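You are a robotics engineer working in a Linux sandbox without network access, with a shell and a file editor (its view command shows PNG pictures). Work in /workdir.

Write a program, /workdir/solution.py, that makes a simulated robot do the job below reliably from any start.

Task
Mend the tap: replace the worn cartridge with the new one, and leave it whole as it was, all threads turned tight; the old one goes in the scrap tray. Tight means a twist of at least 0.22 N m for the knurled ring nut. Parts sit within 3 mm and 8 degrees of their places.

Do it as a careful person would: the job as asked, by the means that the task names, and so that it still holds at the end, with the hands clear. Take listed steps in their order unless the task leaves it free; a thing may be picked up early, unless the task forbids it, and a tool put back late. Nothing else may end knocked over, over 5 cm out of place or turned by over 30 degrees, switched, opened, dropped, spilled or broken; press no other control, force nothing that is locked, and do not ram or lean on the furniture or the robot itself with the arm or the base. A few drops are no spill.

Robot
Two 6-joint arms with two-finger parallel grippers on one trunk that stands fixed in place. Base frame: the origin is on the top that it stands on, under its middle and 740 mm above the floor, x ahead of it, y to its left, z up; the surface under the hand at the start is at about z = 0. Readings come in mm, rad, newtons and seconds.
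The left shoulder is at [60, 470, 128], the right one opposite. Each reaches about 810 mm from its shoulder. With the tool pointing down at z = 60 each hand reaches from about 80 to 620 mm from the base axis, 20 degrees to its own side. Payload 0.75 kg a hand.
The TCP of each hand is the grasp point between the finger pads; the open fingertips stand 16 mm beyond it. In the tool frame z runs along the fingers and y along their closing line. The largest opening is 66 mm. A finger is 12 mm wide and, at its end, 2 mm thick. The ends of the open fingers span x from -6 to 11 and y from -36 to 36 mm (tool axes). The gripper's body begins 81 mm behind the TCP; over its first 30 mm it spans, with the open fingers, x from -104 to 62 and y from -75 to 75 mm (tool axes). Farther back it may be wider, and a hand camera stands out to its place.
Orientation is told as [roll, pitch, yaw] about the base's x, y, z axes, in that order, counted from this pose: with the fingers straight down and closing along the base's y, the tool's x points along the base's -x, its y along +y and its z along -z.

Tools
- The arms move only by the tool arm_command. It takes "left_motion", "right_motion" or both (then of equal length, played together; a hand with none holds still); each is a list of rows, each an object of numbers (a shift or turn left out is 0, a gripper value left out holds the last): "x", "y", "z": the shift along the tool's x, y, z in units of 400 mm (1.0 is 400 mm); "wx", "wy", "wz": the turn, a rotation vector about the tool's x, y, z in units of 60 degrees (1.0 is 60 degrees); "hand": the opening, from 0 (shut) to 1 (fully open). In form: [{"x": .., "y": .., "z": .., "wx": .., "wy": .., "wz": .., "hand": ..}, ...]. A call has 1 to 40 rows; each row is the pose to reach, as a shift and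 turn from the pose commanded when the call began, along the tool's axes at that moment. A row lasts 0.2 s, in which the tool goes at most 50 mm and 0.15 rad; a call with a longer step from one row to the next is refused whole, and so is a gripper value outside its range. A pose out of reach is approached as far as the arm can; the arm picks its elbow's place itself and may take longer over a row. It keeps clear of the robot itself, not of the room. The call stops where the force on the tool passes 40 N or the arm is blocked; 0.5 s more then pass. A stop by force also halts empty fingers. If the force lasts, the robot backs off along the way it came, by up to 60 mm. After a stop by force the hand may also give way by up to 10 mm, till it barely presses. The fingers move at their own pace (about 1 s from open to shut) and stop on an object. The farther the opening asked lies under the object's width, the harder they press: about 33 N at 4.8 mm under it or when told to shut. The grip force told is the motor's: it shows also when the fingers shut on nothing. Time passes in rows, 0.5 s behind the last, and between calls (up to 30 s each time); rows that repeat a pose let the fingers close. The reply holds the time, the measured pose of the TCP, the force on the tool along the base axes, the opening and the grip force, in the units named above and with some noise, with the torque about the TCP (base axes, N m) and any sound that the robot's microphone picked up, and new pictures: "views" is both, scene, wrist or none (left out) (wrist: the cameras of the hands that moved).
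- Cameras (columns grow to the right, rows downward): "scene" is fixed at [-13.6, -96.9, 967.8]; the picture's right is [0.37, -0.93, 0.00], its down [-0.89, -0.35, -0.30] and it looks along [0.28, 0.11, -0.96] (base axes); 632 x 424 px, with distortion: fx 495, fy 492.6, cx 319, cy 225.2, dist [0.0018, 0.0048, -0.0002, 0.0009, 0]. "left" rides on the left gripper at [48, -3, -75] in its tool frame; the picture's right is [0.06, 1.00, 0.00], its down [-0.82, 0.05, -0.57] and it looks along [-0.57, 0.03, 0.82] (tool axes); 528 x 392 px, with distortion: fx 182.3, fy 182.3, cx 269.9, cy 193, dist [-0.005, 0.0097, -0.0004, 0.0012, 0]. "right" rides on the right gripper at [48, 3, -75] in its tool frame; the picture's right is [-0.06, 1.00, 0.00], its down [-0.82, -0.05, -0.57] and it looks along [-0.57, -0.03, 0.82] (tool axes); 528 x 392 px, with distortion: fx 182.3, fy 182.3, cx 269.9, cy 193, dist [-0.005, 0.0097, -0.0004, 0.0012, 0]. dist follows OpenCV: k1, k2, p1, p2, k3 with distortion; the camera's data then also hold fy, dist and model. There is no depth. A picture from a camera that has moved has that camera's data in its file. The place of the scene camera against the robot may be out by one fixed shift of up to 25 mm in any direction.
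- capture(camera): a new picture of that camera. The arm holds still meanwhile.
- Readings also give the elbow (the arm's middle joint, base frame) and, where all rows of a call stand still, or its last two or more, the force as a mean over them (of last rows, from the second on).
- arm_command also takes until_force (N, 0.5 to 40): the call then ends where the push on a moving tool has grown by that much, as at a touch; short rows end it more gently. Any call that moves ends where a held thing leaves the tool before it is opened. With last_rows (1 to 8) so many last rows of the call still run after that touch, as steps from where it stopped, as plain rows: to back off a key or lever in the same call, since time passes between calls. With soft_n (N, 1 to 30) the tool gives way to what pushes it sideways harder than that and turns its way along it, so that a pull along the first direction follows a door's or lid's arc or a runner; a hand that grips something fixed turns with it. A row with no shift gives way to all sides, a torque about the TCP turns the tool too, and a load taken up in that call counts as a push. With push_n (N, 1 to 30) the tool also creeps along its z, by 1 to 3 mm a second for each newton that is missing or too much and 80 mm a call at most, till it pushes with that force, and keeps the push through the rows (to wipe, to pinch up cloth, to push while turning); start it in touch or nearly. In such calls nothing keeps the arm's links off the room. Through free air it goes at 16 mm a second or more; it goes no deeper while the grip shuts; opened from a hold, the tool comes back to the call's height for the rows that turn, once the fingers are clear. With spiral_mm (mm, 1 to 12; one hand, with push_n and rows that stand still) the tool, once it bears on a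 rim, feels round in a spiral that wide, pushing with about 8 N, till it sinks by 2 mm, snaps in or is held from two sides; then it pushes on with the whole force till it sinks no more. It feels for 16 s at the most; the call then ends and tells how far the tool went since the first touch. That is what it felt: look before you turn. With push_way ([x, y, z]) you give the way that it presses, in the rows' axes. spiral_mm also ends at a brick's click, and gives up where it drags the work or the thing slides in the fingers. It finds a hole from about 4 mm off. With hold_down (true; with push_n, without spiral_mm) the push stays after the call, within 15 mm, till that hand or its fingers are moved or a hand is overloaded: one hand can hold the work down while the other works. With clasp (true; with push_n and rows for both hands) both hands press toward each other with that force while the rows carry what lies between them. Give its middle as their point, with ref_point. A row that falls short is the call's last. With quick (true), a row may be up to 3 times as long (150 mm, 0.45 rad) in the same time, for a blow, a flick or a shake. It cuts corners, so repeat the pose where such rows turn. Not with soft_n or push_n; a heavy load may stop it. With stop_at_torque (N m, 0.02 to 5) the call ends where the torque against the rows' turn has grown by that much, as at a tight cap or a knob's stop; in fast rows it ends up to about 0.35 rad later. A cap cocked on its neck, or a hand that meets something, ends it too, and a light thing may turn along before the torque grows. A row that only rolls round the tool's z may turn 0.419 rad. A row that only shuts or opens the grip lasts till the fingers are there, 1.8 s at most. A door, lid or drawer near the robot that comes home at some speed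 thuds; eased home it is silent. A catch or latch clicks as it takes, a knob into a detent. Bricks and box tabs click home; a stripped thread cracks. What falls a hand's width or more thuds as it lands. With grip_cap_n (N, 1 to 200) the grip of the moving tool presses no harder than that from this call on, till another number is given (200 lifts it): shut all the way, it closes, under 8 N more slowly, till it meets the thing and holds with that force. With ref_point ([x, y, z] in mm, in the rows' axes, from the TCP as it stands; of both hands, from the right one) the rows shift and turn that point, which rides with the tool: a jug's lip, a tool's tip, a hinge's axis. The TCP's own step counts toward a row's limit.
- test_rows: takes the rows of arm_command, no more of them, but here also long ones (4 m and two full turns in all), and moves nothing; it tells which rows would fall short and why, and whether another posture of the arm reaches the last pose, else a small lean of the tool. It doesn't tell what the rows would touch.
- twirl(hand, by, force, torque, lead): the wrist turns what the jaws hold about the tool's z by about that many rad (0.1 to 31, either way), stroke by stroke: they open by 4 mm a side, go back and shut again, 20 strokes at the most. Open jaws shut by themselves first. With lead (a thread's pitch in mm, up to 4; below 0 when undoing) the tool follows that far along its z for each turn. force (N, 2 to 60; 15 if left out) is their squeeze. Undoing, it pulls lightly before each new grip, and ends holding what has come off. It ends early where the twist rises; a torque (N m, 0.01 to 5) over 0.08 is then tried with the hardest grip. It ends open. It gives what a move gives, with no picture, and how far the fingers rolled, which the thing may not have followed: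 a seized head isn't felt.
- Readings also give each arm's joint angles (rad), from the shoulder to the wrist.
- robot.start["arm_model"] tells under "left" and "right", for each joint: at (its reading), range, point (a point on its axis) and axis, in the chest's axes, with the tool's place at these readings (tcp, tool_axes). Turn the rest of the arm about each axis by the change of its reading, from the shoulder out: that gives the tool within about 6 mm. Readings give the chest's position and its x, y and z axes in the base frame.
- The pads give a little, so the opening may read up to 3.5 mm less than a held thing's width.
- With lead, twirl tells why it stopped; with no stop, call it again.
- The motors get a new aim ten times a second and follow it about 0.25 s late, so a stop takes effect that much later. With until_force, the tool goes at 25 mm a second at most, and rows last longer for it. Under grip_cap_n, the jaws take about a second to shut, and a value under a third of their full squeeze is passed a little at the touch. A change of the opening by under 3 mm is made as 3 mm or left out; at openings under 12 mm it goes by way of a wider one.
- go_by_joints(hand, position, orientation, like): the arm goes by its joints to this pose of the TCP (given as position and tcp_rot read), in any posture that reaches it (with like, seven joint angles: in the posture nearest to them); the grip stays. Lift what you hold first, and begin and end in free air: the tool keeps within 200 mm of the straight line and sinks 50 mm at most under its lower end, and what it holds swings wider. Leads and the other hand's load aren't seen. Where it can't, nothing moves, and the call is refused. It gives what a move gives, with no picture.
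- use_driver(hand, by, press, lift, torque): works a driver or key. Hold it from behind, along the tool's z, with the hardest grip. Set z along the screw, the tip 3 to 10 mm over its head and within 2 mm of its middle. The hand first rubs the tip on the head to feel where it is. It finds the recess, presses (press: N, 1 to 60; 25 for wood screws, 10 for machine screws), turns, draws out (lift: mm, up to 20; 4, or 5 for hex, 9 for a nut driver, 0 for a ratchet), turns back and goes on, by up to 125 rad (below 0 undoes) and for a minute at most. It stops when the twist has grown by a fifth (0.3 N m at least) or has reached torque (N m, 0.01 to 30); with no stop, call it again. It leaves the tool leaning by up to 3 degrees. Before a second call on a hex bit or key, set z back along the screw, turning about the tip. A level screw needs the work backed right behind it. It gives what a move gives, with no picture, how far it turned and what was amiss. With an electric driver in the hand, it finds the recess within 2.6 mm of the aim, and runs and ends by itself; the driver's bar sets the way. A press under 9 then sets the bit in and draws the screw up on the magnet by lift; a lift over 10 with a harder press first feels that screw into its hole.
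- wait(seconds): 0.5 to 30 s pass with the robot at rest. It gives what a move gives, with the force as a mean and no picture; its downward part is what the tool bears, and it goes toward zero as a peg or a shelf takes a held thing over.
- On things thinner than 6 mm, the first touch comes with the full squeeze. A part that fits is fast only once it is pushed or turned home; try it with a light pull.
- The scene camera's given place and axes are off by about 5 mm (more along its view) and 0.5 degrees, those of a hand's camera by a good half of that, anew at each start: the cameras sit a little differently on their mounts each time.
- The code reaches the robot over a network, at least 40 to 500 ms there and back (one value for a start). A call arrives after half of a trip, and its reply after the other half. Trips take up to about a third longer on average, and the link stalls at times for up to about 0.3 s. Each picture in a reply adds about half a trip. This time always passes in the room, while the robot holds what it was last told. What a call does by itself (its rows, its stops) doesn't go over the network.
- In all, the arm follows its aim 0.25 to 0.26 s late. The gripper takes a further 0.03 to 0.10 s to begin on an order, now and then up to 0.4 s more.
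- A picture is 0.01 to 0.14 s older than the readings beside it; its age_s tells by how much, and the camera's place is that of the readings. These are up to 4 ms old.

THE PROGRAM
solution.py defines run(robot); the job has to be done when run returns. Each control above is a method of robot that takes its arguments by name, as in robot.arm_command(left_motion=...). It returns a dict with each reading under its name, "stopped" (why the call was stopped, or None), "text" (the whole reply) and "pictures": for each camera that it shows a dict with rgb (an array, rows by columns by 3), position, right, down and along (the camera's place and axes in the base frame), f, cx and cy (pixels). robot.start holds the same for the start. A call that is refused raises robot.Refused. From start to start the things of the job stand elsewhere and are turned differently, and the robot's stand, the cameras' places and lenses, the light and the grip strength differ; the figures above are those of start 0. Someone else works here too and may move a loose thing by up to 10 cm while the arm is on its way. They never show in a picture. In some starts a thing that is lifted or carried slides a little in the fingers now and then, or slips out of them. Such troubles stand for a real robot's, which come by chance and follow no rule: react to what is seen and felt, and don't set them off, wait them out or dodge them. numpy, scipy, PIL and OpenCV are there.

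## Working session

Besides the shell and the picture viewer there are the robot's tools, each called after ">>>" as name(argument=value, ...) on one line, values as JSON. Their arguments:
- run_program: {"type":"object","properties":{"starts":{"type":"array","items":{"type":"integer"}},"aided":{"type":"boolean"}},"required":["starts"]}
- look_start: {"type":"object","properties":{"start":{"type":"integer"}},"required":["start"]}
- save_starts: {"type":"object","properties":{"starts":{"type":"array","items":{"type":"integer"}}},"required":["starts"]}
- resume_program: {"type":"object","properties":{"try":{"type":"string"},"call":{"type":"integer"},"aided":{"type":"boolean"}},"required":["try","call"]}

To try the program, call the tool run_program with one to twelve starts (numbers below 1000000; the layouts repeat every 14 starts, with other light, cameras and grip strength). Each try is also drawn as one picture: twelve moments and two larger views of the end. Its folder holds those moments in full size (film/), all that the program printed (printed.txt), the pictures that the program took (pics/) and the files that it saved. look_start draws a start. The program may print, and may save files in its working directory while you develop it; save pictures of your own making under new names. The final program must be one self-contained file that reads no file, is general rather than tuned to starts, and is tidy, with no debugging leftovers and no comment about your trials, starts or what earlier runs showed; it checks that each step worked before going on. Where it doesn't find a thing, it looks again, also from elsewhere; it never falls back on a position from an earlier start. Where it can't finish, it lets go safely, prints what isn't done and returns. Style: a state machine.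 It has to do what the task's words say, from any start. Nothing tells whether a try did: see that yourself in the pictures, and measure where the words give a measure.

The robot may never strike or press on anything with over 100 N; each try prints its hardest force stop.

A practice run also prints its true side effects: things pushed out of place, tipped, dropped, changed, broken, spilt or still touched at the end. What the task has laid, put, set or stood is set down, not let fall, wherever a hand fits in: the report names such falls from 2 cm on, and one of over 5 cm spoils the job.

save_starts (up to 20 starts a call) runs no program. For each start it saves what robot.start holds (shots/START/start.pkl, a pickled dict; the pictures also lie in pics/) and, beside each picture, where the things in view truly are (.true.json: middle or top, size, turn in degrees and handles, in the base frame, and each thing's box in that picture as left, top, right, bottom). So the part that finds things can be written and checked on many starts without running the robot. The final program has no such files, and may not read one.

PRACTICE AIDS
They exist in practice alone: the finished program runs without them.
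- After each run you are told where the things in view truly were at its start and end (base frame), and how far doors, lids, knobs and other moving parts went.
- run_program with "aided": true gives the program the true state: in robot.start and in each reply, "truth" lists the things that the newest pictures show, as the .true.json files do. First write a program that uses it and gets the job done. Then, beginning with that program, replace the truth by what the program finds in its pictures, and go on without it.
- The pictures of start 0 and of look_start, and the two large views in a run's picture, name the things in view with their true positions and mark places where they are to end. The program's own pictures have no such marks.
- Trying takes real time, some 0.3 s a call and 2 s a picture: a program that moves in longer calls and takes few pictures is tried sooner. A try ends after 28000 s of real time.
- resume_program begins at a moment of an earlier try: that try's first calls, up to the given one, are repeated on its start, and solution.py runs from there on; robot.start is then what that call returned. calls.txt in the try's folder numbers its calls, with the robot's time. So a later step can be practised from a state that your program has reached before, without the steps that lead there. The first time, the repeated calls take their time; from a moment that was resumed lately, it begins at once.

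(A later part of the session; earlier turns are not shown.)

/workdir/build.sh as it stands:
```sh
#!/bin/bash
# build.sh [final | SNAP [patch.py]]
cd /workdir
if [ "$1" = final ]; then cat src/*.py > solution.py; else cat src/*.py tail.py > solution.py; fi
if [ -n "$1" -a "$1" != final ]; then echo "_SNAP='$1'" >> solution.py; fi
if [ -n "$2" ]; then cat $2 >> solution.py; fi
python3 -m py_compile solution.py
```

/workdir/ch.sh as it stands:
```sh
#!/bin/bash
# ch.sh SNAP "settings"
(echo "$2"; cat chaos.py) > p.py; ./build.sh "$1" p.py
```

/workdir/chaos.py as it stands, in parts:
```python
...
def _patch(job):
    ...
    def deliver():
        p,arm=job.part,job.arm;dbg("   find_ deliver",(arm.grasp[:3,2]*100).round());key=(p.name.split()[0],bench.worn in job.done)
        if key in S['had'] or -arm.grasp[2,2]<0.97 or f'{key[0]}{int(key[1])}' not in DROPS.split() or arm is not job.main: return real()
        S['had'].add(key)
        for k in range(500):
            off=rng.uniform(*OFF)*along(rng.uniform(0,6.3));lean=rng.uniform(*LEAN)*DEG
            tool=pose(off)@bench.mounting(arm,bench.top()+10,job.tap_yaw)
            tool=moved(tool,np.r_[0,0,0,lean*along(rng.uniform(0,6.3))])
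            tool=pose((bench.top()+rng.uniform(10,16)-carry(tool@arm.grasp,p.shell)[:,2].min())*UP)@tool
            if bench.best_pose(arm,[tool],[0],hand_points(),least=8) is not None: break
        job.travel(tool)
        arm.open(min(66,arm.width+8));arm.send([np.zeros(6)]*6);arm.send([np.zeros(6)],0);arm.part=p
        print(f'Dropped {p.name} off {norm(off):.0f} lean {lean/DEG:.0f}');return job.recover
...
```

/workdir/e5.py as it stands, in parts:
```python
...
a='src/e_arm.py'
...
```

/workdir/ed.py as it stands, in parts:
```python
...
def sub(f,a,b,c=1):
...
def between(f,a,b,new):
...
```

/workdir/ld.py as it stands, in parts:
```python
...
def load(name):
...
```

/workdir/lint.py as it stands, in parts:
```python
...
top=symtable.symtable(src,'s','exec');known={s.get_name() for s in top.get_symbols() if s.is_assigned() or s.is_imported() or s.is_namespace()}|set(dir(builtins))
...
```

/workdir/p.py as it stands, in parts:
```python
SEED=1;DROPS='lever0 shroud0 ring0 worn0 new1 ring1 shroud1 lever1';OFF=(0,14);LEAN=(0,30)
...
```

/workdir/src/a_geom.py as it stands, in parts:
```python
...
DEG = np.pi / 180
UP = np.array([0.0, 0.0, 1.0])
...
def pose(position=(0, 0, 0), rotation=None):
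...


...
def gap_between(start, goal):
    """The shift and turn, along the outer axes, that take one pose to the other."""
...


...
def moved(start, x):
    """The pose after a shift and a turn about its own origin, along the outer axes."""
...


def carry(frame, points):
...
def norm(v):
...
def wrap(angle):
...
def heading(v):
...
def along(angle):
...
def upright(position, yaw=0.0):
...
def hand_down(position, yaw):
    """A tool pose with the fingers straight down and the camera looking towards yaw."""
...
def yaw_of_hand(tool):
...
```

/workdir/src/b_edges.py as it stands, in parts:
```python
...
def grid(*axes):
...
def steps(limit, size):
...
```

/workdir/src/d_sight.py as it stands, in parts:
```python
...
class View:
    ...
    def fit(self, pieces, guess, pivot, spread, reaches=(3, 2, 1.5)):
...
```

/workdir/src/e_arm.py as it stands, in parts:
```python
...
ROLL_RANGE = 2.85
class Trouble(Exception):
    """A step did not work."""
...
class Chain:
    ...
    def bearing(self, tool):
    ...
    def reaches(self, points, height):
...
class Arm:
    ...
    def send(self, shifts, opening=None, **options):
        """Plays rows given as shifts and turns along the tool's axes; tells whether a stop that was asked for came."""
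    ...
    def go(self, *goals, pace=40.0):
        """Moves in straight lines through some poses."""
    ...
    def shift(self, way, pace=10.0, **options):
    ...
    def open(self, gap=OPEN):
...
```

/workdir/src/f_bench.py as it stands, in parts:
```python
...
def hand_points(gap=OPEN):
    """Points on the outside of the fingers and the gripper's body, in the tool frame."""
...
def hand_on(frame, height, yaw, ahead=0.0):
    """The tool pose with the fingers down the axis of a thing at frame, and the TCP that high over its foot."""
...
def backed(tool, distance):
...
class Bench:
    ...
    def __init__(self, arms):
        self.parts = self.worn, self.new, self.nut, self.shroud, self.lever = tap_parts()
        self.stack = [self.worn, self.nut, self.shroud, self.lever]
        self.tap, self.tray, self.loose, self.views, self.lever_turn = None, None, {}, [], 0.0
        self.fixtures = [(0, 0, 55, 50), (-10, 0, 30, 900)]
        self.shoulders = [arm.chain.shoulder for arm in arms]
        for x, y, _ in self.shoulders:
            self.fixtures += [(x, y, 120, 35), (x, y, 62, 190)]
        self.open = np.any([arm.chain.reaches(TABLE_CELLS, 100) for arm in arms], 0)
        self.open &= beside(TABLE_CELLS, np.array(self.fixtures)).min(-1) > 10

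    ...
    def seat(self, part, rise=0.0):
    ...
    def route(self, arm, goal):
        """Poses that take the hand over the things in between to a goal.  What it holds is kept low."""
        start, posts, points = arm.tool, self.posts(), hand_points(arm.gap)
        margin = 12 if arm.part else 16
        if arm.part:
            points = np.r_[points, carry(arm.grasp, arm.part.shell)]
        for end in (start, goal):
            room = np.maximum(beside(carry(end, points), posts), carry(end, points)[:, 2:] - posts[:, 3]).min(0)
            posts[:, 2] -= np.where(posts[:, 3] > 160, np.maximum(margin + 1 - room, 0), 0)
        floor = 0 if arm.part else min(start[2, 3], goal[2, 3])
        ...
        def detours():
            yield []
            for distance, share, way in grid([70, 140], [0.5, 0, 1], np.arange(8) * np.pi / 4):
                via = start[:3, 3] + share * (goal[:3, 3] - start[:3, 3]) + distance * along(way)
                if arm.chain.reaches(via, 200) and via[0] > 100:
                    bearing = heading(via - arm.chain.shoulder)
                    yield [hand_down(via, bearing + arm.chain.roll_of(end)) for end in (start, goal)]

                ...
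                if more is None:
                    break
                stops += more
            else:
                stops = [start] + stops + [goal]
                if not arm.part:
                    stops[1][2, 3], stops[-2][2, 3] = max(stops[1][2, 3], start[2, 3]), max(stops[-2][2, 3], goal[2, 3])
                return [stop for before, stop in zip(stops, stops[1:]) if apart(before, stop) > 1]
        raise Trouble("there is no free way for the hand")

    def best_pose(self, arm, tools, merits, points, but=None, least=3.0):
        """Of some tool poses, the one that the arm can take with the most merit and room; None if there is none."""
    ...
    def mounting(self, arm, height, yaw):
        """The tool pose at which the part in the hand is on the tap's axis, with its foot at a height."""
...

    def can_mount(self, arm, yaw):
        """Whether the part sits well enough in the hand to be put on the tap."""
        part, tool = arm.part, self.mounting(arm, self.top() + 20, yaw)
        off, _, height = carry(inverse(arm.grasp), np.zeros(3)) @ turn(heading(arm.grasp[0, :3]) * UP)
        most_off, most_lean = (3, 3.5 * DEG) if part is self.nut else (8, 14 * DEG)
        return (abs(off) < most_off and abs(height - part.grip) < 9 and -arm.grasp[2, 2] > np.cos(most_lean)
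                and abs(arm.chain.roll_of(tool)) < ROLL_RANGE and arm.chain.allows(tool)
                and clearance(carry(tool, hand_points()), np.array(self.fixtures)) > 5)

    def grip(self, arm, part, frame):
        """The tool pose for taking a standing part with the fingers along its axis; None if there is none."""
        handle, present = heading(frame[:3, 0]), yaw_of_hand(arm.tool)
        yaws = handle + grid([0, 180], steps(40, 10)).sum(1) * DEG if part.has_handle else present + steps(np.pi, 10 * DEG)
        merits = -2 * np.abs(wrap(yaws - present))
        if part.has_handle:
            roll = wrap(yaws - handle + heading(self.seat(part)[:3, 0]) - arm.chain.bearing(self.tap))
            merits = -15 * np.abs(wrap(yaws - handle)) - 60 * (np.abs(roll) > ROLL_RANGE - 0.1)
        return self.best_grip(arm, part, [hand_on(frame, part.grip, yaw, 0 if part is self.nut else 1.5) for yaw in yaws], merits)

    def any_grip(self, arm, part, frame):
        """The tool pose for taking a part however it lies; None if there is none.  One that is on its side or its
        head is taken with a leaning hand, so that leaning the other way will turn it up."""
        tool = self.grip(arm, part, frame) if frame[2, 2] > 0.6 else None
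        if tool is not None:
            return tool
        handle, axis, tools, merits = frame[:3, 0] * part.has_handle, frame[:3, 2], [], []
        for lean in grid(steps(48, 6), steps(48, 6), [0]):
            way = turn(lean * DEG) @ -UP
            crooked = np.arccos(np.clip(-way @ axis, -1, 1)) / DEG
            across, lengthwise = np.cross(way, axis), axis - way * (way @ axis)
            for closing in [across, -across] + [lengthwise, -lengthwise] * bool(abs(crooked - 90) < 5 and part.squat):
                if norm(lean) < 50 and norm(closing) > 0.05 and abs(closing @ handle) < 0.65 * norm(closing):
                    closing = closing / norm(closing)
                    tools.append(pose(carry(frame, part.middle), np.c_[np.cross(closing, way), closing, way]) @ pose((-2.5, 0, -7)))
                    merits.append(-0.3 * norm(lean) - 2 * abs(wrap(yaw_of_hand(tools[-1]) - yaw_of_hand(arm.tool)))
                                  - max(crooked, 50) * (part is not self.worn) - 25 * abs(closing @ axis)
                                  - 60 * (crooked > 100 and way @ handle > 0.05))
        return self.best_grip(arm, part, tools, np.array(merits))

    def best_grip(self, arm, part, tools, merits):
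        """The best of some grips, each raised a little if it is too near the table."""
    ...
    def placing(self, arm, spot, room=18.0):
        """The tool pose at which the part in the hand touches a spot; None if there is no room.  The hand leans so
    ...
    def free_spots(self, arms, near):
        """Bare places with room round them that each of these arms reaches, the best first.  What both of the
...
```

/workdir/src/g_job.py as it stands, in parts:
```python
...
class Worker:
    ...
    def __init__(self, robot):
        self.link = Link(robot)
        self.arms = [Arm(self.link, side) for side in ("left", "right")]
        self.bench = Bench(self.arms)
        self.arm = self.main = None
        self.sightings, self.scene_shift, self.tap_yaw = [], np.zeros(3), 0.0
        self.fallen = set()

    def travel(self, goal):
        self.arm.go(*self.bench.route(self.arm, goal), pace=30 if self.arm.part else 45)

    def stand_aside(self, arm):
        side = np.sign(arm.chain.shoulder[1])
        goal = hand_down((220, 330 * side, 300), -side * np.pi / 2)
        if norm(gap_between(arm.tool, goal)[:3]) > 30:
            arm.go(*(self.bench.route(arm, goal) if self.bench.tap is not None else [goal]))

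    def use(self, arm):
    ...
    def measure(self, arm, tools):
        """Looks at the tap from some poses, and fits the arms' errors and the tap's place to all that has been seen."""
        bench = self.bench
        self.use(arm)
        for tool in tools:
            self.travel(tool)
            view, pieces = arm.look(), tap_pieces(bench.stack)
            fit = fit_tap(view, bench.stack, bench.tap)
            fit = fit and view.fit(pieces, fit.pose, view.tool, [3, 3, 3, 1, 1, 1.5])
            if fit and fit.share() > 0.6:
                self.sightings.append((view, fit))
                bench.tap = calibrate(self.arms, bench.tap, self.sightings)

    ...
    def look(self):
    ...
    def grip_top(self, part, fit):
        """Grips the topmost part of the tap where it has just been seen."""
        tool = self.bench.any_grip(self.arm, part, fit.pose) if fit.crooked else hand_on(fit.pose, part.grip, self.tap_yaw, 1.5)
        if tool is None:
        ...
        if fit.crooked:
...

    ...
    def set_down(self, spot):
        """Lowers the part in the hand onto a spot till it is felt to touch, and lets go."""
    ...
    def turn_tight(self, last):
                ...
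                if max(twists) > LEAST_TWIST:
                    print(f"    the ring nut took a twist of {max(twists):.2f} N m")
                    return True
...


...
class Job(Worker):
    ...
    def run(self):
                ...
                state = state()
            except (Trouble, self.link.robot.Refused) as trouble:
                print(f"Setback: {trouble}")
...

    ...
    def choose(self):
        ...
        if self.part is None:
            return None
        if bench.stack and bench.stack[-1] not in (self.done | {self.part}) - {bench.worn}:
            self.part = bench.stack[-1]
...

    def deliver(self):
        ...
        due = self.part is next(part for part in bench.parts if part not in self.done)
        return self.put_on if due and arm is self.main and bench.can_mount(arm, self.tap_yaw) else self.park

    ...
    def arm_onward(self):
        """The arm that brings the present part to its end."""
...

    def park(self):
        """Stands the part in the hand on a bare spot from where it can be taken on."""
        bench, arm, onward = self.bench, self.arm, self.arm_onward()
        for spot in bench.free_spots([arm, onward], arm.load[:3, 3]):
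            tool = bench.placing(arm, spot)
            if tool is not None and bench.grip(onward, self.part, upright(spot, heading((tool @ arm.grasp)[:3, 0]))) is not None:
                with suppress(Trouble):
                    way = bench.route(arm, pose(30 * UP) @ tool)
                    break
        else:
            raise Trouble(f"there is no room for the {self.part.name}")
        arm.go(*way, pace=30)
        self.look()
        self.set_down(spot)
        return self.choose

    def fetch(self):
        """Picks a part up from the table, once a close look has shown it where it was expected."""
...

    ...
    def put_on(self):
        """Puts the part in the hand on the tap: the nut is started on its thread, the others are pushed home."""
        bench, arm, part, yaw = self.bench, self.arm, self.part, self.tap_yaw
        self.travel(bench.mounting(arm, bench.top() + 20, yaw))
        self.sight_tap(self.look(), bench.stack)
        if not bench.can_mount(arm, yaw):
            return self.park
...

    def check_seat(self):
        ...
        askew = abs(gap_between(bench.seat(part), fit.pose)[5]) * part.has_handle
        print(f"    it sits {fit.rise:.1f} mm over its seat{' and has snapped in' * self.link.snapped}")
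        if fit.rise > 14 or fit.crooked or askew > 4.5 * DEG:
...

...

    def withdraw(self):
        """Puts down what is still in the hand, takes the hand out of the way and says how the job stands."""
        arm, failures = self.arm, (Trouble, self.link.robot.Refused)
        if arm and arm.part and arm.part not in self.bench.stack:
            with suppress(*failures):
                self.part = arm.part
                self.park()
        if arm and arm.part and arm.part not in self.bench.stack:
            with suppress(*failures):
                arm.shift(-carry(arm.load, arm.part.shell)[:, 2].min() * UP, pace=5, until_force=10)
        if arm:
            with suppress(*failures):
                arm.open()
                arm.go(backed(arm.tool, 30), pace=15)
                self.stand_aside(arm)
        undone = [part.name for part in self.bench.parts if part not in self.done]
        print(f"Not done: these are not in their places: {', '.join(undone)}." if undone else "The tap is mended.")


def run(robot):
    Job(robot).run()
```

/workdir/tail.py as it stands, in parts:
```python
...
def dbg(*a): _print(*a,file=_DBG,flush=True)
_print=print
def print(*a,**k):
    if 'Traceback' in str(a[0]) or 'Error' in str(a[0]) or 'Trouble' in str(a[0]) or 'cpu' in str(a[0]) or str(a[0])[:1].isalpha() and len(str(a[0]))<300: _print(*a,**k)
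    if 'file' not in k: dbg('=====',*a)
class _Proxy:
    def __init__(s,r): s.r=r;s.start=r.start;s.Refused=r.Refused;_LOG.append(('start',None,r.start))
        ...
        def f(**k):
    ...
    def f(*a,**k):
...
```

```bash
cd /workdir && cat ed.py; cat > e10.py <<'E'
from ed import *
sub('f_bench','''        """Poses that take the hand over the things in between to a goal.  What it holds is kept low."""''','''        """Poses that take the hand over the things in between to a goal; None if there is no way.  What it holds
        is kept low."""''')
sub('f_bench','''if arm.chain.reaches(via, 200) and via[0] > 100:''','''if arm.chain.reaches(via, 200) and via[0] > min(100, start[0, 3], goal[0, 3]):''')
sub('f_bench','''        raise Trouble("there is no free way for the hand")
''','''        return None
''')
sub('g_job','''        self.arm.go(*self.bench.route(self.arm, goal), pace=30 if self.arm.part else 45)

    def stand_aside(self, arm):
        side = np.sign(arm.chain.shoulder[1])
        goal = hand_down((220, 330 * side, 300), -side * np.pi / 2)
        if norm(gap_between(arm.tool, goal)[:3]) > 30:
            arm.go(*(self.bench.route(arm, goal) if self.bench.tap is not None else [goal]))
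''','''        arm = arm or self.arm
        way = [goal] if self.bench.tap is None else self.bench.route(arm, goal)
        if way is None:
            raise Trouble("there is no free way for the hand")
        arm.go(*way, pace=30 if arm.part else 45)

    def stand_aside(self, arm):
        side = np.sign(arm.chain.shoulder[1])
        goal = hand_down((220, 330 * side, 300), -side * np.pi / 2)
        if norm(gap_between(arm.tool, goal)[:3]) > 30:
            self.travel(goal, arm)
''')
sub('g_job','def travel(self, goal):','def travel(self, goal, arm=None):')
sub('g_job','''                for tool in tools:
                    self.travel(tool)
                    yield self.look()
                return
''','''                for tool in tools:
                    if self.bench.route(arm, tool) is not None:
                        self.travel(tool)
                        yield self.look()
                return
''')
between('g_job','    def park(self):','    def fetch(self):','''    def park(self):
        """Stands the part in the hand on a bare spot, if it can on one that the arm which is to take it on reaches."""
        bench, arm = self.bench, self.arm
        for onward in (self.arm_onward(), arm):
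            for spot in bench.free_spots([arm, onward], arm.load[:3, 3]):
                tool = bench.placing(arm, spot)
                if tool is None or bench.grip(onward, self.part, upright(spot, heading((tool @ arm.grasp)[:3, 0]))) is None:
                    continue
                if bench.route(arm, pose(30 * UP) @ tool) is not None:
                    self.travel(pose(30 * UP) @ tool)
                    self.look()
                    self.set_down(spot)
                    return self.choose
        raise Trouble(f"there is no room for the {self.part.name}")

''')
E
python3 e10.py; grep -n "def park" -A18 src/g_job.py | tail -5; ./build.sh
```

```text
def path(f): return '/workdir/src/'+f+'.py'*(not f.endswith('.py')) if '/' not in f and f[1]=='_' else f
def sub(f,a,b,c=1):
    f=path(f);s=open(f).read();assert a in s,(f,a);open(f,'w').write(s.replace(a,b,c))
def between(f,a,b,new):
    f=path(f);s=open(f).read();i=s.index(a);j=s.index(b,i) if b else len(s);open(f,'w').write(s[:i]+new+s[j:])
431-
432-    def fetch(self):
433-        """Picks a part up from the table, once a close look has shown it where it was expected."""
434-        bench, part = self.bench, self.part
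435-        arms = sorted(self.arms, key=lambda arm: arm is not self.arm_onward())
```

>>> run_program(starts=[112,113,114,115,116,117])

```text
start 112: the program ran to its end; ended at 626 s after 317 calls; force stops 0; side effects: none; picture: runs/031_start112/film.png
truly, at the start (base frame, mm): new cartridge middle [325.0, 1.0, 31.0], turned 120.0 degrees; chrome shroud middle [215.0, 50.0, 99.0], turned -90.0 degrees; tap lever middle [215.0, 18.0, 137.0], turned -90.0 degrees; scrap tray top [212.0, -259.0, 4.0], turned -172.0 degrees; scrap tray middle [212.0, -259.0, 15.0], turned -172.0 degrees; mixer tap leaflet middle [569.0, -110.0, 133.0], turned -110.0 degrees
truly, at the end (base frame, mm): chrome shroud middle [215.0, 50.0, 99.0], turned -41.0 degrees; tap lever middle [215.0, 18.0, 137.0], turned -90.0 degrees; worn cartridge middle [210.0, -259.0, 35.0], turned -75.0 degrees; scrap tray top [212.0, -259.0, 4.0], turned -172.0 degrees; scrap tray middle [212.0, -259.0, 15.0], turned -172.0 degrees
The tap is mended.
cpu 36

start 113: the program ran to its end; ended at 596 s after 312 calls; force stops 0; side effects: none; picture: runs/031_start113/film.png
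truly, at the start (base frame, mm): new cartridge middle [130.0, -47.0, 31.0], turned 175.0 degrees; chrome shroud middle [165.0, 100.0, 99.0], turned -90.0 degrees; tap lever middle [165.0, 68.0, 137.0], turned -90.0 degrees; scrap tray top [122.0, -197.0, 4.0], turned -130.0 degrees; mixer tap leaflet middle [412.0, -135.0, 133.0], turned -75.0 degrees
truly, at the end (base frame, mm): chrome shroud middle [165.0, 100.0, 99.0], turned -85.0 degrees; tap lever middle [165.0, 68.0, 137.0], turned -90.0 degrees; worn cartridge middle [125.0, -198.0, 35.0], turned -136.0 degrees; scrap tray top [122.0, -197.0, 4.0], turned -130.0 degrees; scrap tray middle [122.0, -197.0, 15.0], turned -130.0 degrees; mixer tap leaflet middle [412.0, -135.0, 133.0], turned -75.0 degrees
The tap is mended.
cpu 37

start 114: the program ran to its end; ended at 967 s after 483 calls; force stops 0; side effects: none; picture: runs/031_start114/film.png
truly, at the start (base frame, mm): new cartridge middle [144.0, -79.0, 31.0], turned -3.0 degrees; chrome shroud middle [115.0, 50.0, 99.0], turned -90.0 degrees; tap lever middle [115.0, 18.0, 137.0], turned -90.0 degrees; scrap tray top [99.0, -200.0, 4.0], turned 100.0 degrees; mixer tap leaflet middle [359.0, -207.0, 133.0], turned -106.0 degrees; scrap tray middle [99.0, -200.0, 15.0], turned 100.0 degrees
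truly, at the end (base frame, mm): chrome shroud middle [115.0, 50.0, 99.0], turned -89.0 degrees; tap lever middle [115.0, 18.0, 137.0], turned -90.0 degrees; worn cartridge middle [98.0, -203.0, 35.0], turned -151.0 degrees; scrap tray top [99.0, -200.0, 4.0], turned 100.0 degrees; mixer tap leaflet middle [359.0, -207.0, 133.0], turned -106.0 degrees; scrap tray middle [99.0, -200.0, 15.0], turned 100.0 degrees
The tap is mended.
cpu 37

start 115: the program ran to its end; ended at 529 s after 304 calls; force stops 0; side effects: none; picture: runs/031_start115/film.png
truly, at the start (base frame, mm): new cartridge middle [107.0, 11.0, 31.0], turned -174.0 degrees; chrome shroud middle [215.0, 50.0, 99.0], turned -90.0 degrees; tap lever middle [215.0, 18.0, 137.0], turned -90.0 degrees; scrap tray top [264.0, -124.0, 4.0], turned 57.0 degrees; scrap tray middle [264.0, -124.0, 15.0], turned 57.0 degrees; mixer tap leaflet middle [584.0, -137.0, 133.0], turned -100.0 degrees
truly, at the end (base frame, mm): chrome shroud middle [215.0, 50.0, 99.0], turned -80.0 degrees; tap lever middle [215.0, 18.0, 137.0], turned -90.0 degrees; worn cartridge middle [261.0, -123.0, 35.0], turned -150.0 degrees; scrap tray top [264.0, -124.0, 4.0], turned 57.0 degrees; scrap tray middle [264.0, -124.0, 15.0], turned 57.0 degrees
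The tap is mended.
cpu 36

start 116: the program ran to its end; ended at 575 s after 307 calls; force stops 0; side effects: none; picture: runs/031_start116/film.png
truly, at the start (base frame, mm): new cartridge middle [277.0, -227.0, 31.0], turned -170.0 degrees; chrome shroud middle [215.0, -50.0, 99.0], turned -90.0 degrees; tap lever middle [215.0, -82.0, 137.0], turned -90.0 degrees; scrap tray top [225.0, -400.0, 4.0], turned -90.0 degrees; scrap tray middle [225.0, -400.0, 15.0], turned -90.0 degrees
truly, at the end (base frame, mm): chrome shroud middle [215.0, -50.0, 99.0], turned -85.0 degrees; tap lever middle [214.0, -81.0, 137.0], turned -92.0 degrees; worn cartridge middle [222.0, -399.0, 35.0], turned -34.0 degrees; scrap tray top [225.0, -400.0, 4.0], turned -90.0 degrees; scrap tray middle [225.0, -400.0, 15.0], turned -90.0 degrees
The tap is mended.
cpu 35

start 117: the program ran to its end; ended at 566 s after 311 calls; force stops 0; side effects: none; picture: runs/031_start117/film.png
truly, at the start (base frame, mm): new cartridge middle [305.0, 24.0, 31.0], turned 59.0 degrees; chrome shroud middle [215.0, -50.0, 99.0], turned -90.0 degrees; tap lever middle [215.0, -82.0, 137.0], turned -90.0 degrees; scrap tray top [225.0, -400.0, 4.0], turned -90.0 degrees; scrap tray middle [225.0, -400.0, 15.0], turned -90.0 degrees; mixer tap leaflet middle [471.0, -168.0, 133.0], turned -89.0 degrees
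truly, at the end (base frame, mm): new cartridge middle [215.0, -50.0, 109.0], turned 139.0 degrees; chrome shroud middle [215.0, -50.0, 99.0], turned -100.0 degrees; tap lever middle [215.0, -81.0, 137.0], turned -91.0 degrees; worn cartridge middle [227.0, -401.0, 35.0], turned -4.0 degrees; scrap tray top [225.0, -400.0, 4.0], turned -90.0 degrees; scrap tray middle [225.0, -400.0, 15.0], turned -90.0 degrees; mixer tap leaflet middle [471.0, -168.0, 133.0], turned -89.0 degrees
The tap is mended.
cpu 35
```

```bash
cd /workdir; cat st.sh; for s in 112 113 114 115 116 117; do echo "== $s: $(grep -a 'twist of\|it sits\|Setback' runs/031_start$s/debug.txt | sed 's/===== *//;s/it sits //;s/ mm over its seat//;s/ and has snapped in/s/;s/the ring nut took a //' | tr '\n' ';')"; done; ./st.sh 031_start114 | cut -c1-1500
```

```text
#!/bin/bash
# st.sh RUN [from line pattern]: the states of a run in brief
grep "=====" runs/$1/debug.txt | grep -v " choose \| deliver " | sed -E 's/===== +//; s/ s  / /; s/ cartridge//; s/ring //' | tr '\n' ';' | cut -c${2:-1}-; echo
== 112: 0.1;twist of 0.50 N m;-0.6s;0.2;-0.1s;
== 113: 0.4;twist of 0.46 N m;0.1s;0.6s;
== 114: 1.8;0.4;twist of 0.46 N m;0.2s;-0.1s;
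== 115: 0.7;twist of 0.38 N m;-0.4s;0.2s;
== 116: 0.3;twist of 0.44 N m;1.3s;0.1s;
== 117: 0.2;twist of 0.46 N m;-0.2s;-0.1s;
0 survey ;54 take_stock ;70 take_off lever;81 lift_off lever;86 park lever;105 take_off shroud;118 lift_off shroud;130 park shroud;152 unscrew nut;341 lift_off nut;348 park nut;366 take_off worn;383 lift_off worn;388 park worn;404 fetch worn;427 scrap worn;448 check_tray worn;449 fetch new;484 put_on new;517 check_seat new;it sits 1.8 mm over its seat;520 push_home new;552 check_seat new;it sits 0.4 mm over its seat;554 fetch nut;568 put_on nut;616 tighten nut;the nut took a twist of 0.46 N m;841 fetch shroud;864 put_on shroud;907 check_seat shroud;it sits 0.2 mm over its seat and has snapped in;910 fetch lever;924 put_on lever;958 check_seat lever;it sits -0.1 mm over its seat and has snapped in;The tap is mended.;cpu 37;
```

View /workdir/runs/031_start114/film.png

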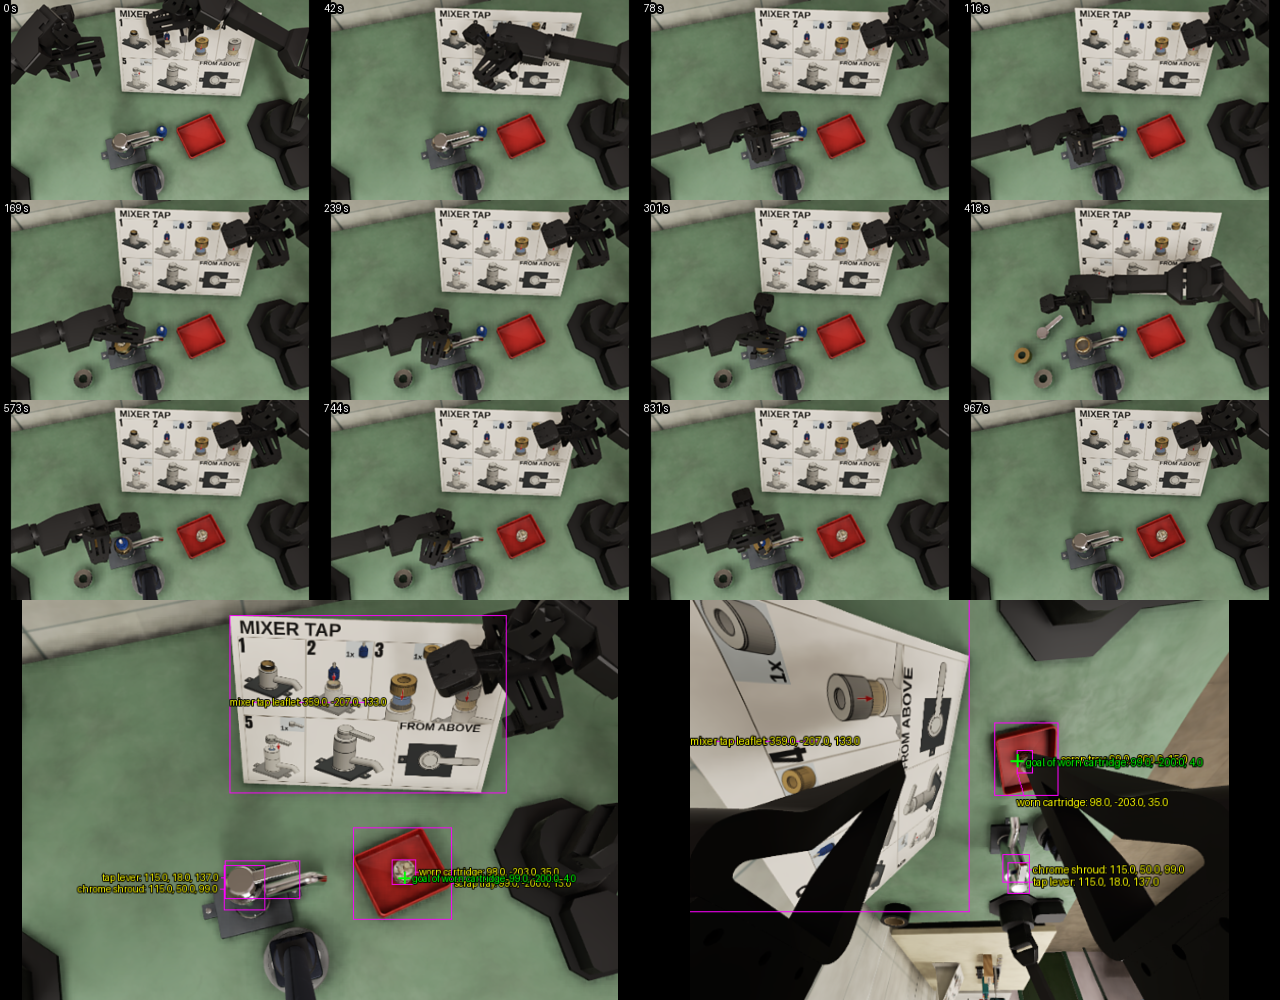

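```bash
cd /workdir && grep -a "turn_tight" runs/031_start115/debug.txt | sed -E 's/^([0-9]+) [0-9.]+ ([a-z_<]+).* (-?[0-9]+) +(\{.*\})? *\|.*Tz ([-0-9.]+) gap ([0-9.]+)(.*)/\1 \3 Tz \5 gap \6/' | tr '\n' ';' | cut -c1-1500; echo; python3 - <<'E'
import pickle,numpy as np
for s in (112,113,114,115,116,117):
    log,_=pickle.load(open(f'/workdir/runs/031_start{s}/log.pkl','rb'))
    out=[];ff=[]
    for name,k,rep in log:
        if name=='arm_command' and isinstance(rep,dict):
            h='left' if 'left_motion' in k else 'right';row=k[h+'_motion'][-1]
            if len(k[h+'_motion'])==4 and abs(row['wz']*60*np.pi/180-0.015)<1e-6: out.append((rep[h+'_wrist_torque'][2],round(rep[h+'_joint angles'][6],3)));ff.append(rep[h+'_finger_force'])
    print(s,out,set(ff))
E
```

```text
215 160 Tz 0.1 gap 47.1;216 150 Tz 0.06 gap 47.1;220 160 Tz 0.01 gap 47.7;221 149 Tz 0.09 gap 47.3;225 160 Tz -0.11 gap 48.6;226 1 Tz -0.09 gap 48.6;227 1 Tz 0.06 gap 48.6;228 1 Tz 0.23 gap 48.6;229 1 Tz 0.36 gap 48.6;230 1 Tz 0.38 gap 48.6;231 1 Tz 0.16 gap 48.3;

112 [(-0.02, -0.091), (0.13, -0.091), (0.21, -0.096), (0.28, -0.106), (0.38, -0.119), (0.4, -0.127), (0.42, -0.138), (0.5, -0.145)] {31.2, 31.7, 31.4, 31.3, 31.1, 31.6, 31.9}
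113 [(-0.08, -0.082), (0.02, -0.082), (0.1, -0.082), (0.3, -0.084), (0.31, -0.086), (0.46, -0.098)] {32.9, 33.5, 32.8, 32.4, 33.1}
114 [(0.02, 1.7), (0.12, 1.698), (0.29, 1.696), (0.27, 1.686), (0.32, 1.672), (0.36, 1.66), (0.38, 1.649), (0.39, 1.634), (0.46, 1.625)] {32.4, 33.0, 32.8, 32.9, 32.5, 32.7}
115 [(-0.09, 0.038), (0.06, 0.038), (0.23, 0.037), (0.36, 0.031), (0.38, 0.021), (0.16, -0.012)] {32.8, 33.1, 32.7, 32.0, 33.0}
116 [(-0.12, -0.084), (0.0, -0.084), (0.1, -0.084), (0.22, -0.084), (0.39, -0.082), (0.44, -0.077)] {32.8, 32.5, 32.6, 32.9}
117 [(0.11, 0.047), (0.23, 0.047), (0.34, 0.054), (0.4, 0.066), (0.42, 0.077), (0.46, 0.089)] {32.7, 33.0, 33.2, 33.1}
```

```bash
cd /workdir && python3 - <<'E'
import pickle,numpy as np,glob
for d in sorted(glob.glob('/workdir/runs/031_*')+glob.glob('/workdir/runs/027_*')):
    try: log,_=pickle.load(open(d+'/log.pkl','rb'))
    except Exception as e: continue
    free=[];held=[]
    for name,k,rep in log:
        if name=='arm_command' and isinstance(rep,dict):
            h='left' if 'left_motion' in k else 'right';row=k[h+'_motion'][-1]
            if abs(row['wz'])>0.5 and row['x']==0 and row['y']==0 and not rep['stopped'] and 'push_n' not in k:
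                (free if rep[h+'_finger_gap']>60 else held).append(rep[h+'_wrist_torque'][2]*np.sign(row['wz']))
    print(d[-12:],len(free),'free',np.round([np.mean(free),np.std(free),np.max(free)],3),'held',np.round([np.mean(held),np.std(held)],3))
E
```

```text
031_start112 5 free [0.008 0.026 0.04 ] held [0.046 0.018]
031_start113 5 free [-0.014  0.015 -0.   ] held [0.056 0.022]
031_start114 24 free [-0.008  0.037  0.07 ] held [0.04  0.034]
031_start115 5 free [0.012 0.015 0.03 ] held [0.039 0.041]
031_start116 5 free [0.002 0.02  0.03 ] held [0.044 0.03 ]
031_start117 5 free [-0.016  0.016  0.01 ] held [0.051 0.036]
```

```bash
cd /workdir && cat > solution.py <<'E'
import numpy as np
def run(robot):
    for side in ('left','right'):
        out=[];q=[]
        for k in range(9):
            r=robot.arm_command(**{side+'_motion':[dict(wz=0.015/1.0472)]*4})
            out.append(r[side+'_wrist_torque'][2]);q.append(r[side+'_joint angles'][6])
        print(side[0],out,np.round(np.diff(q)*1000).astype(int).tolist())
E
```

```text
(no output)
```

>>> run_program(starts=[115,116,117], aided=true)

```text
start 115: the program ran to its end; ended at 24 s after 18 calls; force stops 0; side effects: none; picture: runs/032_start115/film.png
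truly, at the start (base frame, mm): new cartridge middle [107.0, 11.0, 31.0], turned -174.0 degrees; chrome shroud middle [215.0, 50.0, 99.0], turned -90.0 degrees; tap lever middle [215.0, 18.0, 137.0], turned -90.0 degrees; scrap tray top [264.0, -124.0, 4.0], turned 57.0 degrees; scrap tray middle [264.0, -124.0, 15.0], turned 57.0 degrees; mixer tap leaflet middle [584.0, -137.0, 133.0], turned -100.0 degrees
truly, at the end (base frame, mm): new cartridge middle [107.0, 11.0, 31.0], turned -174.0 degrees; chrome shroud middle [215.0, 50.0, 99.0], turned -90.0 degrees; tap lever middle [215.0, 18.0, 137.0], turned -90.0 degrees; scrap tray top [264.0, -124.0, 4.0], turned 57.0 degrees; scrap tray middle [264.0, -124.0, 15.0], turned 57.0 degrees; mixer tap leaflet middle [584.0, -137.0, 133.0], turned -100.0 degrees
l [-0.04, -0.01, 0.02, -0.02, 0.03, -0.01, 0.01, 0.05, -0.03] [-4, -22, -12, -18, -14, -14, -16, -13]
r [0.04, -0.02, 0.05, -0.03, 0.02, 0.07, 0.02, 0.05, -0.02] [14, 17, 16, 12, 16, 16, 14, 17]

start 116: the program ran to its end; ended at 25 s after 18 calls; force stops 0; side effects: none; picture: runs/032_start116/film.png
truly, at the start (base frame, mm): new cartridge middle [277.0, -227.0, 31.0], turned -170.0 degrees; chrome shroud middle [215.0, -50.0, 99.0], turned -90.0 degrees; tap lever middle [215.0, -82.0, 137.0], turned -90.0 degrees; scrap tray top [225.0, -400.0, 4.0], turned -90.0 degrees; scrap tray middle [225.0, -400.0, 15.0], turned -90.0 degrees
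truly, at the end (base frame, mm): new cartridge middle [277.0, -227.0, 31.0], turned -170.0 degrees; chrome shroud middle [215.0, -50.0, 99.0], turned -90.0 degrees; tap lever middle [215.0, -82.0, 137.0], turned -90.0 degrees; scrap tray top [225.0, -400.0, 4.0], turned -90.0 degrees; scrap tray middle [225.0, -400.0, 15.0], turned -90.0 degrees
l [0.0, 0.01, 0.01, 0.01, 0.02, 0.0, 0.02, -0.01, 0.01] [-7, -16, -14, -15, -16, -14, -19, -14]
r [0.07, 0.03, 0.03, 0.0, -0.01, 0.05, 0.02, 0.05, 0.04] [13, 14, 15, 14, 13, 20, 16, 14]

start 117: the program ran to its end; ended at 25 s after 18 calls; force stops 0; side effects: none; picture: runs/032_start117/film.png
truly, at the start (base frame, mm): new cartridge middle [305.0, 24.0, 31.0], turned 59.0 degrees; chrome shroud middle [215.0, -50.0, 99.0], turned -90.0 degrees; tap lever middle [215.0, -82.0, 137.0], turned -90.0 degrees; scrap tray top [225.0, -400.0, 4.0], turned -90.0 degrees; scrap tray middle [225.0, -400.0, 15.0], turned -90.0 degrees; mixer tap leaflet middle [471.0, -168.0, 133.0], turned -89.0 degrees
truly, at the end (base frame, mm): new cartridge middle [305.0, 24.0, 31.0], turned 59.0 degrees; chrome shroud middle [215.0, -50.0, 99.0], turned -90.0 degrees; tap lever middle [215.0, -82.0, 137.0], turned -90.0 degrees; scrap tray top [225.0, -400.0, 4.0], turned -90.0 degrees; scrap tray middle [225.0, -400.0, 15.0], turned -90.0 degrees; mixer tap leaflet middle [471.0, -168.0, 133.0], turned -89.0 degrees
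l [0.02, 0.0, 0.01, 0.02, 0.02, 0.05, 0.02, 0.06, 0.02] [-12, -16, -17, -7, -16, -15, -16, -18]
r [0.06, 0.04, 0.0, 0.0, 0.04, 0.04, 0.01, 0.05, 0.05] [14, 14, 14, 11, 10, 19, 18, 14]
```

```bash
cd /workdir && cat > e11.py <<'E'
from ed import *
import re
s=open('src/g_job.py').read()
s=s.replace('self.sightings, self.scene_shift, self.tap_yaw = [], np.zeros(3), 0.0\n        self.fallen = set()','self.sightings, self.scene_shift, self.fallen = [], np.zeros(3), set()')
s=s.replace('bench.can_mount(arm, self.tap_yaw)','bench.can_mount(arm)').replace('bench.can_mount(arm, yaw)','bench.can_mount(arm)')
s=s.replace('hand_on(fit.pose, part.grip, self.tap_yaw, 1.5)','hand_on(fit.pose, part.grip, bench.hand_yaw, 1.5)')
s=s.replace('''        tool = self.bench.any_grip(self.arm, part, fit.pose) if fit.crooked''','''        bench = self.bench
        tool = bench.any_grip(self.arm, part, fit.pose) if fit.crooked''')
s=s.replace('self.bench, self.arm, self.part, self.tap_yaw','self.bench, self.arm, self.part, self.bench.hand_yaw')
s=s.replace('self.tap_yaw','bench.hand_yaw')
open('src/g_job.py','w').write(s)
sub('f_bench','''        self.tap, self.tray, self.loose, self.views, self.lever_turn = None, None, {}, [], 0.0
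''','''        self.tap, self.tray, self.loose, self.views = None, None, {}, []
        self.lever_turn, self.hand_yaw = 0.0, 0.0
''')
sub('f_bench','def can_mount(self, arm, yaw):','def can_mount(self, arm):')
sub('f_bench','self.mounting(arm, self.top() + 20, yaw)\n        off','self.mounting(arm, self.top() + 20, self.hand_yaw)\n        off')
between('f_bench','    def grip(self, arm, part, frame):','    def any_grip','''    def grip(self, arm, part, frame):
        """The tool pose for taking a standing part with the fingers along its axis; None if there is none.  The
        lever and the shroud are best taken so that they go back on the tap turned as they were."""
        own, seated = heading(frame[:3, 0]), heading(self.seat(part)[:3, 0])
        if part.has_handle:
            turns = grid([0, 180], steps(40, 10)).sum(1) * DEG
            roll = wrap(turns + seated - arm.chain.bearing(self.tap))
            yaws, merits = own + turns, -15 * np.abs(wrap(turns)) - 60 * (np.abs(roll) > ROLL_RANGE - 0.1)
        else:
            turns = steps(180, 10) * DEG
            yaws = own + turns + self.hand_yaw - seated
            merits = 18 * (part is self.shroud) * (turns == 0) - 2 * np.abs(wrap(yaws - yaw_of_hand(arm.tool)))
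        return self.best_grip(arm, part, [hand_on(frame, part.grip, yaw, 0 if part is self.nut else 1.5) for yaw in yaws], merits)

''')
for f in('chaos.py','drop.py'):
    t=open(f).read().replace('job.tap_yaw','job.bench.hand_yaw');open(f,'w').write(t)
E
python3 e11.py; grep -n "def steps" -A4 src/*.py; grep -n "hand_yaw" src/*.py | cut -c1-170; python3 lint.py | head
```

```text
src/b_edges.py:164:def steps(limit, size):
src/b_edges.py-165-    return np.arange(-round(limit / size), round(limit / size) + 1) * size
src/b_edges.py-166-
src/b_edges.py-167-
src/b_edges.py-168-def shifted(frame, shifts):
src/f_bench.py:73:        self.lever_turn, self.hand_yaw = 0.0, 0.0
src/f_bench.py:242:        part, tool = arm.part, self.mounting(arm, self.top() + 20, self.hand_yaw)
src/f_bench.py:259:            yaws = own + turns + self.hand_yaw - seated
src/g_job.py:91:        self.travel(hand_on(bench.tap, bench.top() + 36, bench.hand_yaw))
src/g_job.py:107:        for tool in sides + [hand_on(bench.tap, bench.top() + 52, bench.hand_yaw)]:
src/g_job.py:132:        tool = bench.any_grip(self.arm, part, fit.pose) if fit.crooked else hand_on(fit.pose, part.grip, bench.hand_yaw, 1.5)
src/g_job.py:292:        bench.hand_yaw, bearing = bench.view_yaw(arm), arm.chain.bearing(bench.tap)
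src/g_job.py:293:        rolls = sorted(np.clip([-1.8, 0, 1.8], *bench.stroke(arm)), key=lambda roll: -abs(wrap(bench.hand_yaw - bearing) - roll))
src/g_job.py:294:        self.measure(arm, [hand_on(bench.tap, 215, yaw) for yaw in (bearing + rolls[0], bearing + rolls[1], bench.hand_yaw)])
src/g_job.py:491:        bench, arm, part, yaw = self.bench, self.arm, self.part, self.bench.hand_yaw
src/g_job.py:538:        tool = hand_on(bench.seat(part, max(fit.rise, 0)), part.ledge + 16, bench.hand_yaw, 2.5)
undefined self in top
undefined part in top
2127 lines; longest 141
```

```bash
cd /workdir && cat > e12.py <<'E'
from ed import *
sub('g_job','except (Trouble, self.link.robot.Refused) as trouble:','except Exception as trouble:')
between('g_job','    def withdraw(self):','def run(robot):','''    def withdraw(self):
        """Puts down what is still in the hand, takes the hand out of the way and says how the job stands."""
        arm = self.arm
        if arm and arm.part and arm.part not in self.bench.stack:
            with suppress(Exception):
                self.part = arm.part
                self.park()
        if arm and arm.part and arm.part not in self.bench.stack:
            with suppress(Exception):
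                arm.shift(-carry(arm.load, arm.part.shell)[:, 2].min() * UP, pace=5, until_force=10)
        if arm:
            with suppress(Exception):
                arm.open()
                arm.go(backed(arm.tool, 30), pace=15)
                self.stand_aside(arm)
        undone = [part.name for part in self.bench.parts if part not in self.done]
        print(f"Not done: these are not in their places: {', '.join(undone)}." if undone else "The tap is mended.")


''')
sub('tail.py','''def print(*a,**k):
''','''def print(*a,**k):
    if str(a[0]).startswith('Setback') and _sys.exc_info()[0] and not issubclass(_sys.exc_info()[0],Trouble):
        _print('Error',[f.name for f in _tb.extract_tb(_sys.exc_info()[2])][1:],repr(_sys.exc_info()[1])[:200]);dbg(_tb.format_exc())
''')
E
python3 e12.py
cat > chaos.py <<'E'
# dev: lets parts fall now and then during the real job.  SEED, DROPS = the deliveries at which it does; AWAY = share of drops in transit
def _patch(job):
    rng=np.random.default_rng([SEED,int(abs(job.link.readings['left_position'][0])*10)]);bench=job.bench;real=job.deliver;S=dict(n=-1,last=None,had=set())
    def deliver():
        p,arm=job.part,job.arm;dbg("   find_ deliver",(arm.grasp[:3,2]*100).round());key=(p.name.split()[0],bench.worn in job.done)
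        if key in S['had'] or -arm.grasp[2,2]<0.97 or f'{key[0]}{int(key[1])}' not in DROPS.split() or arm is not job.main: return real()
        S['had'].add(key);away=rng.uniform()<globals().get('AWAY',0)
        for k in range(500):
            off=rng.uniform(*((25,130) if away else OFF))*along(rng.uniform(0,6.3));lean=rng.uniform(*LEAN)*DEG
            tool=pose(off)@bench.mounting(arm,bench.top()+10,bench.hand_yaw)
            tool=moved(tool,np.r_[0,0,0,lean*along(rng.uniform(0,6.3))])
            low=rng.uniform(25,bench.top()+16) if away else bench.top()+rng.uniform(10,16)
            tool=pose((low-carry(tool@arm.grasp,p.shell)[:,2].min())*UP)@tool
            if bench.best_pose(arm,[tool],[0],np.r_[hand_points(),carry(arm.grasp,p.shell)],least=9) is not None and tool[0,3]>110 and bench.route(arm,tool) is not None: break
        job.travel(tool)
        arm.open(min(66,arm.width+8));arm.send([np.zeros(6)]*6);arm.send([np.zeros(6)],0);arm.part=p
        print(f'Dropped {p.name} off {norm(off):.0f} lean {lean/DEG:.0f} from {low:.0f}');return job.recover
    job.deliver=deliver
E
./ch.sh "" "SEED=2;DROPS='lever0 shroud0 ring0 worn0 new1 ring1 shroud1 lever1';OFF=(0,14);LEAN=(0,35);AWAY=0.6"
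```

```text
(no output)
```

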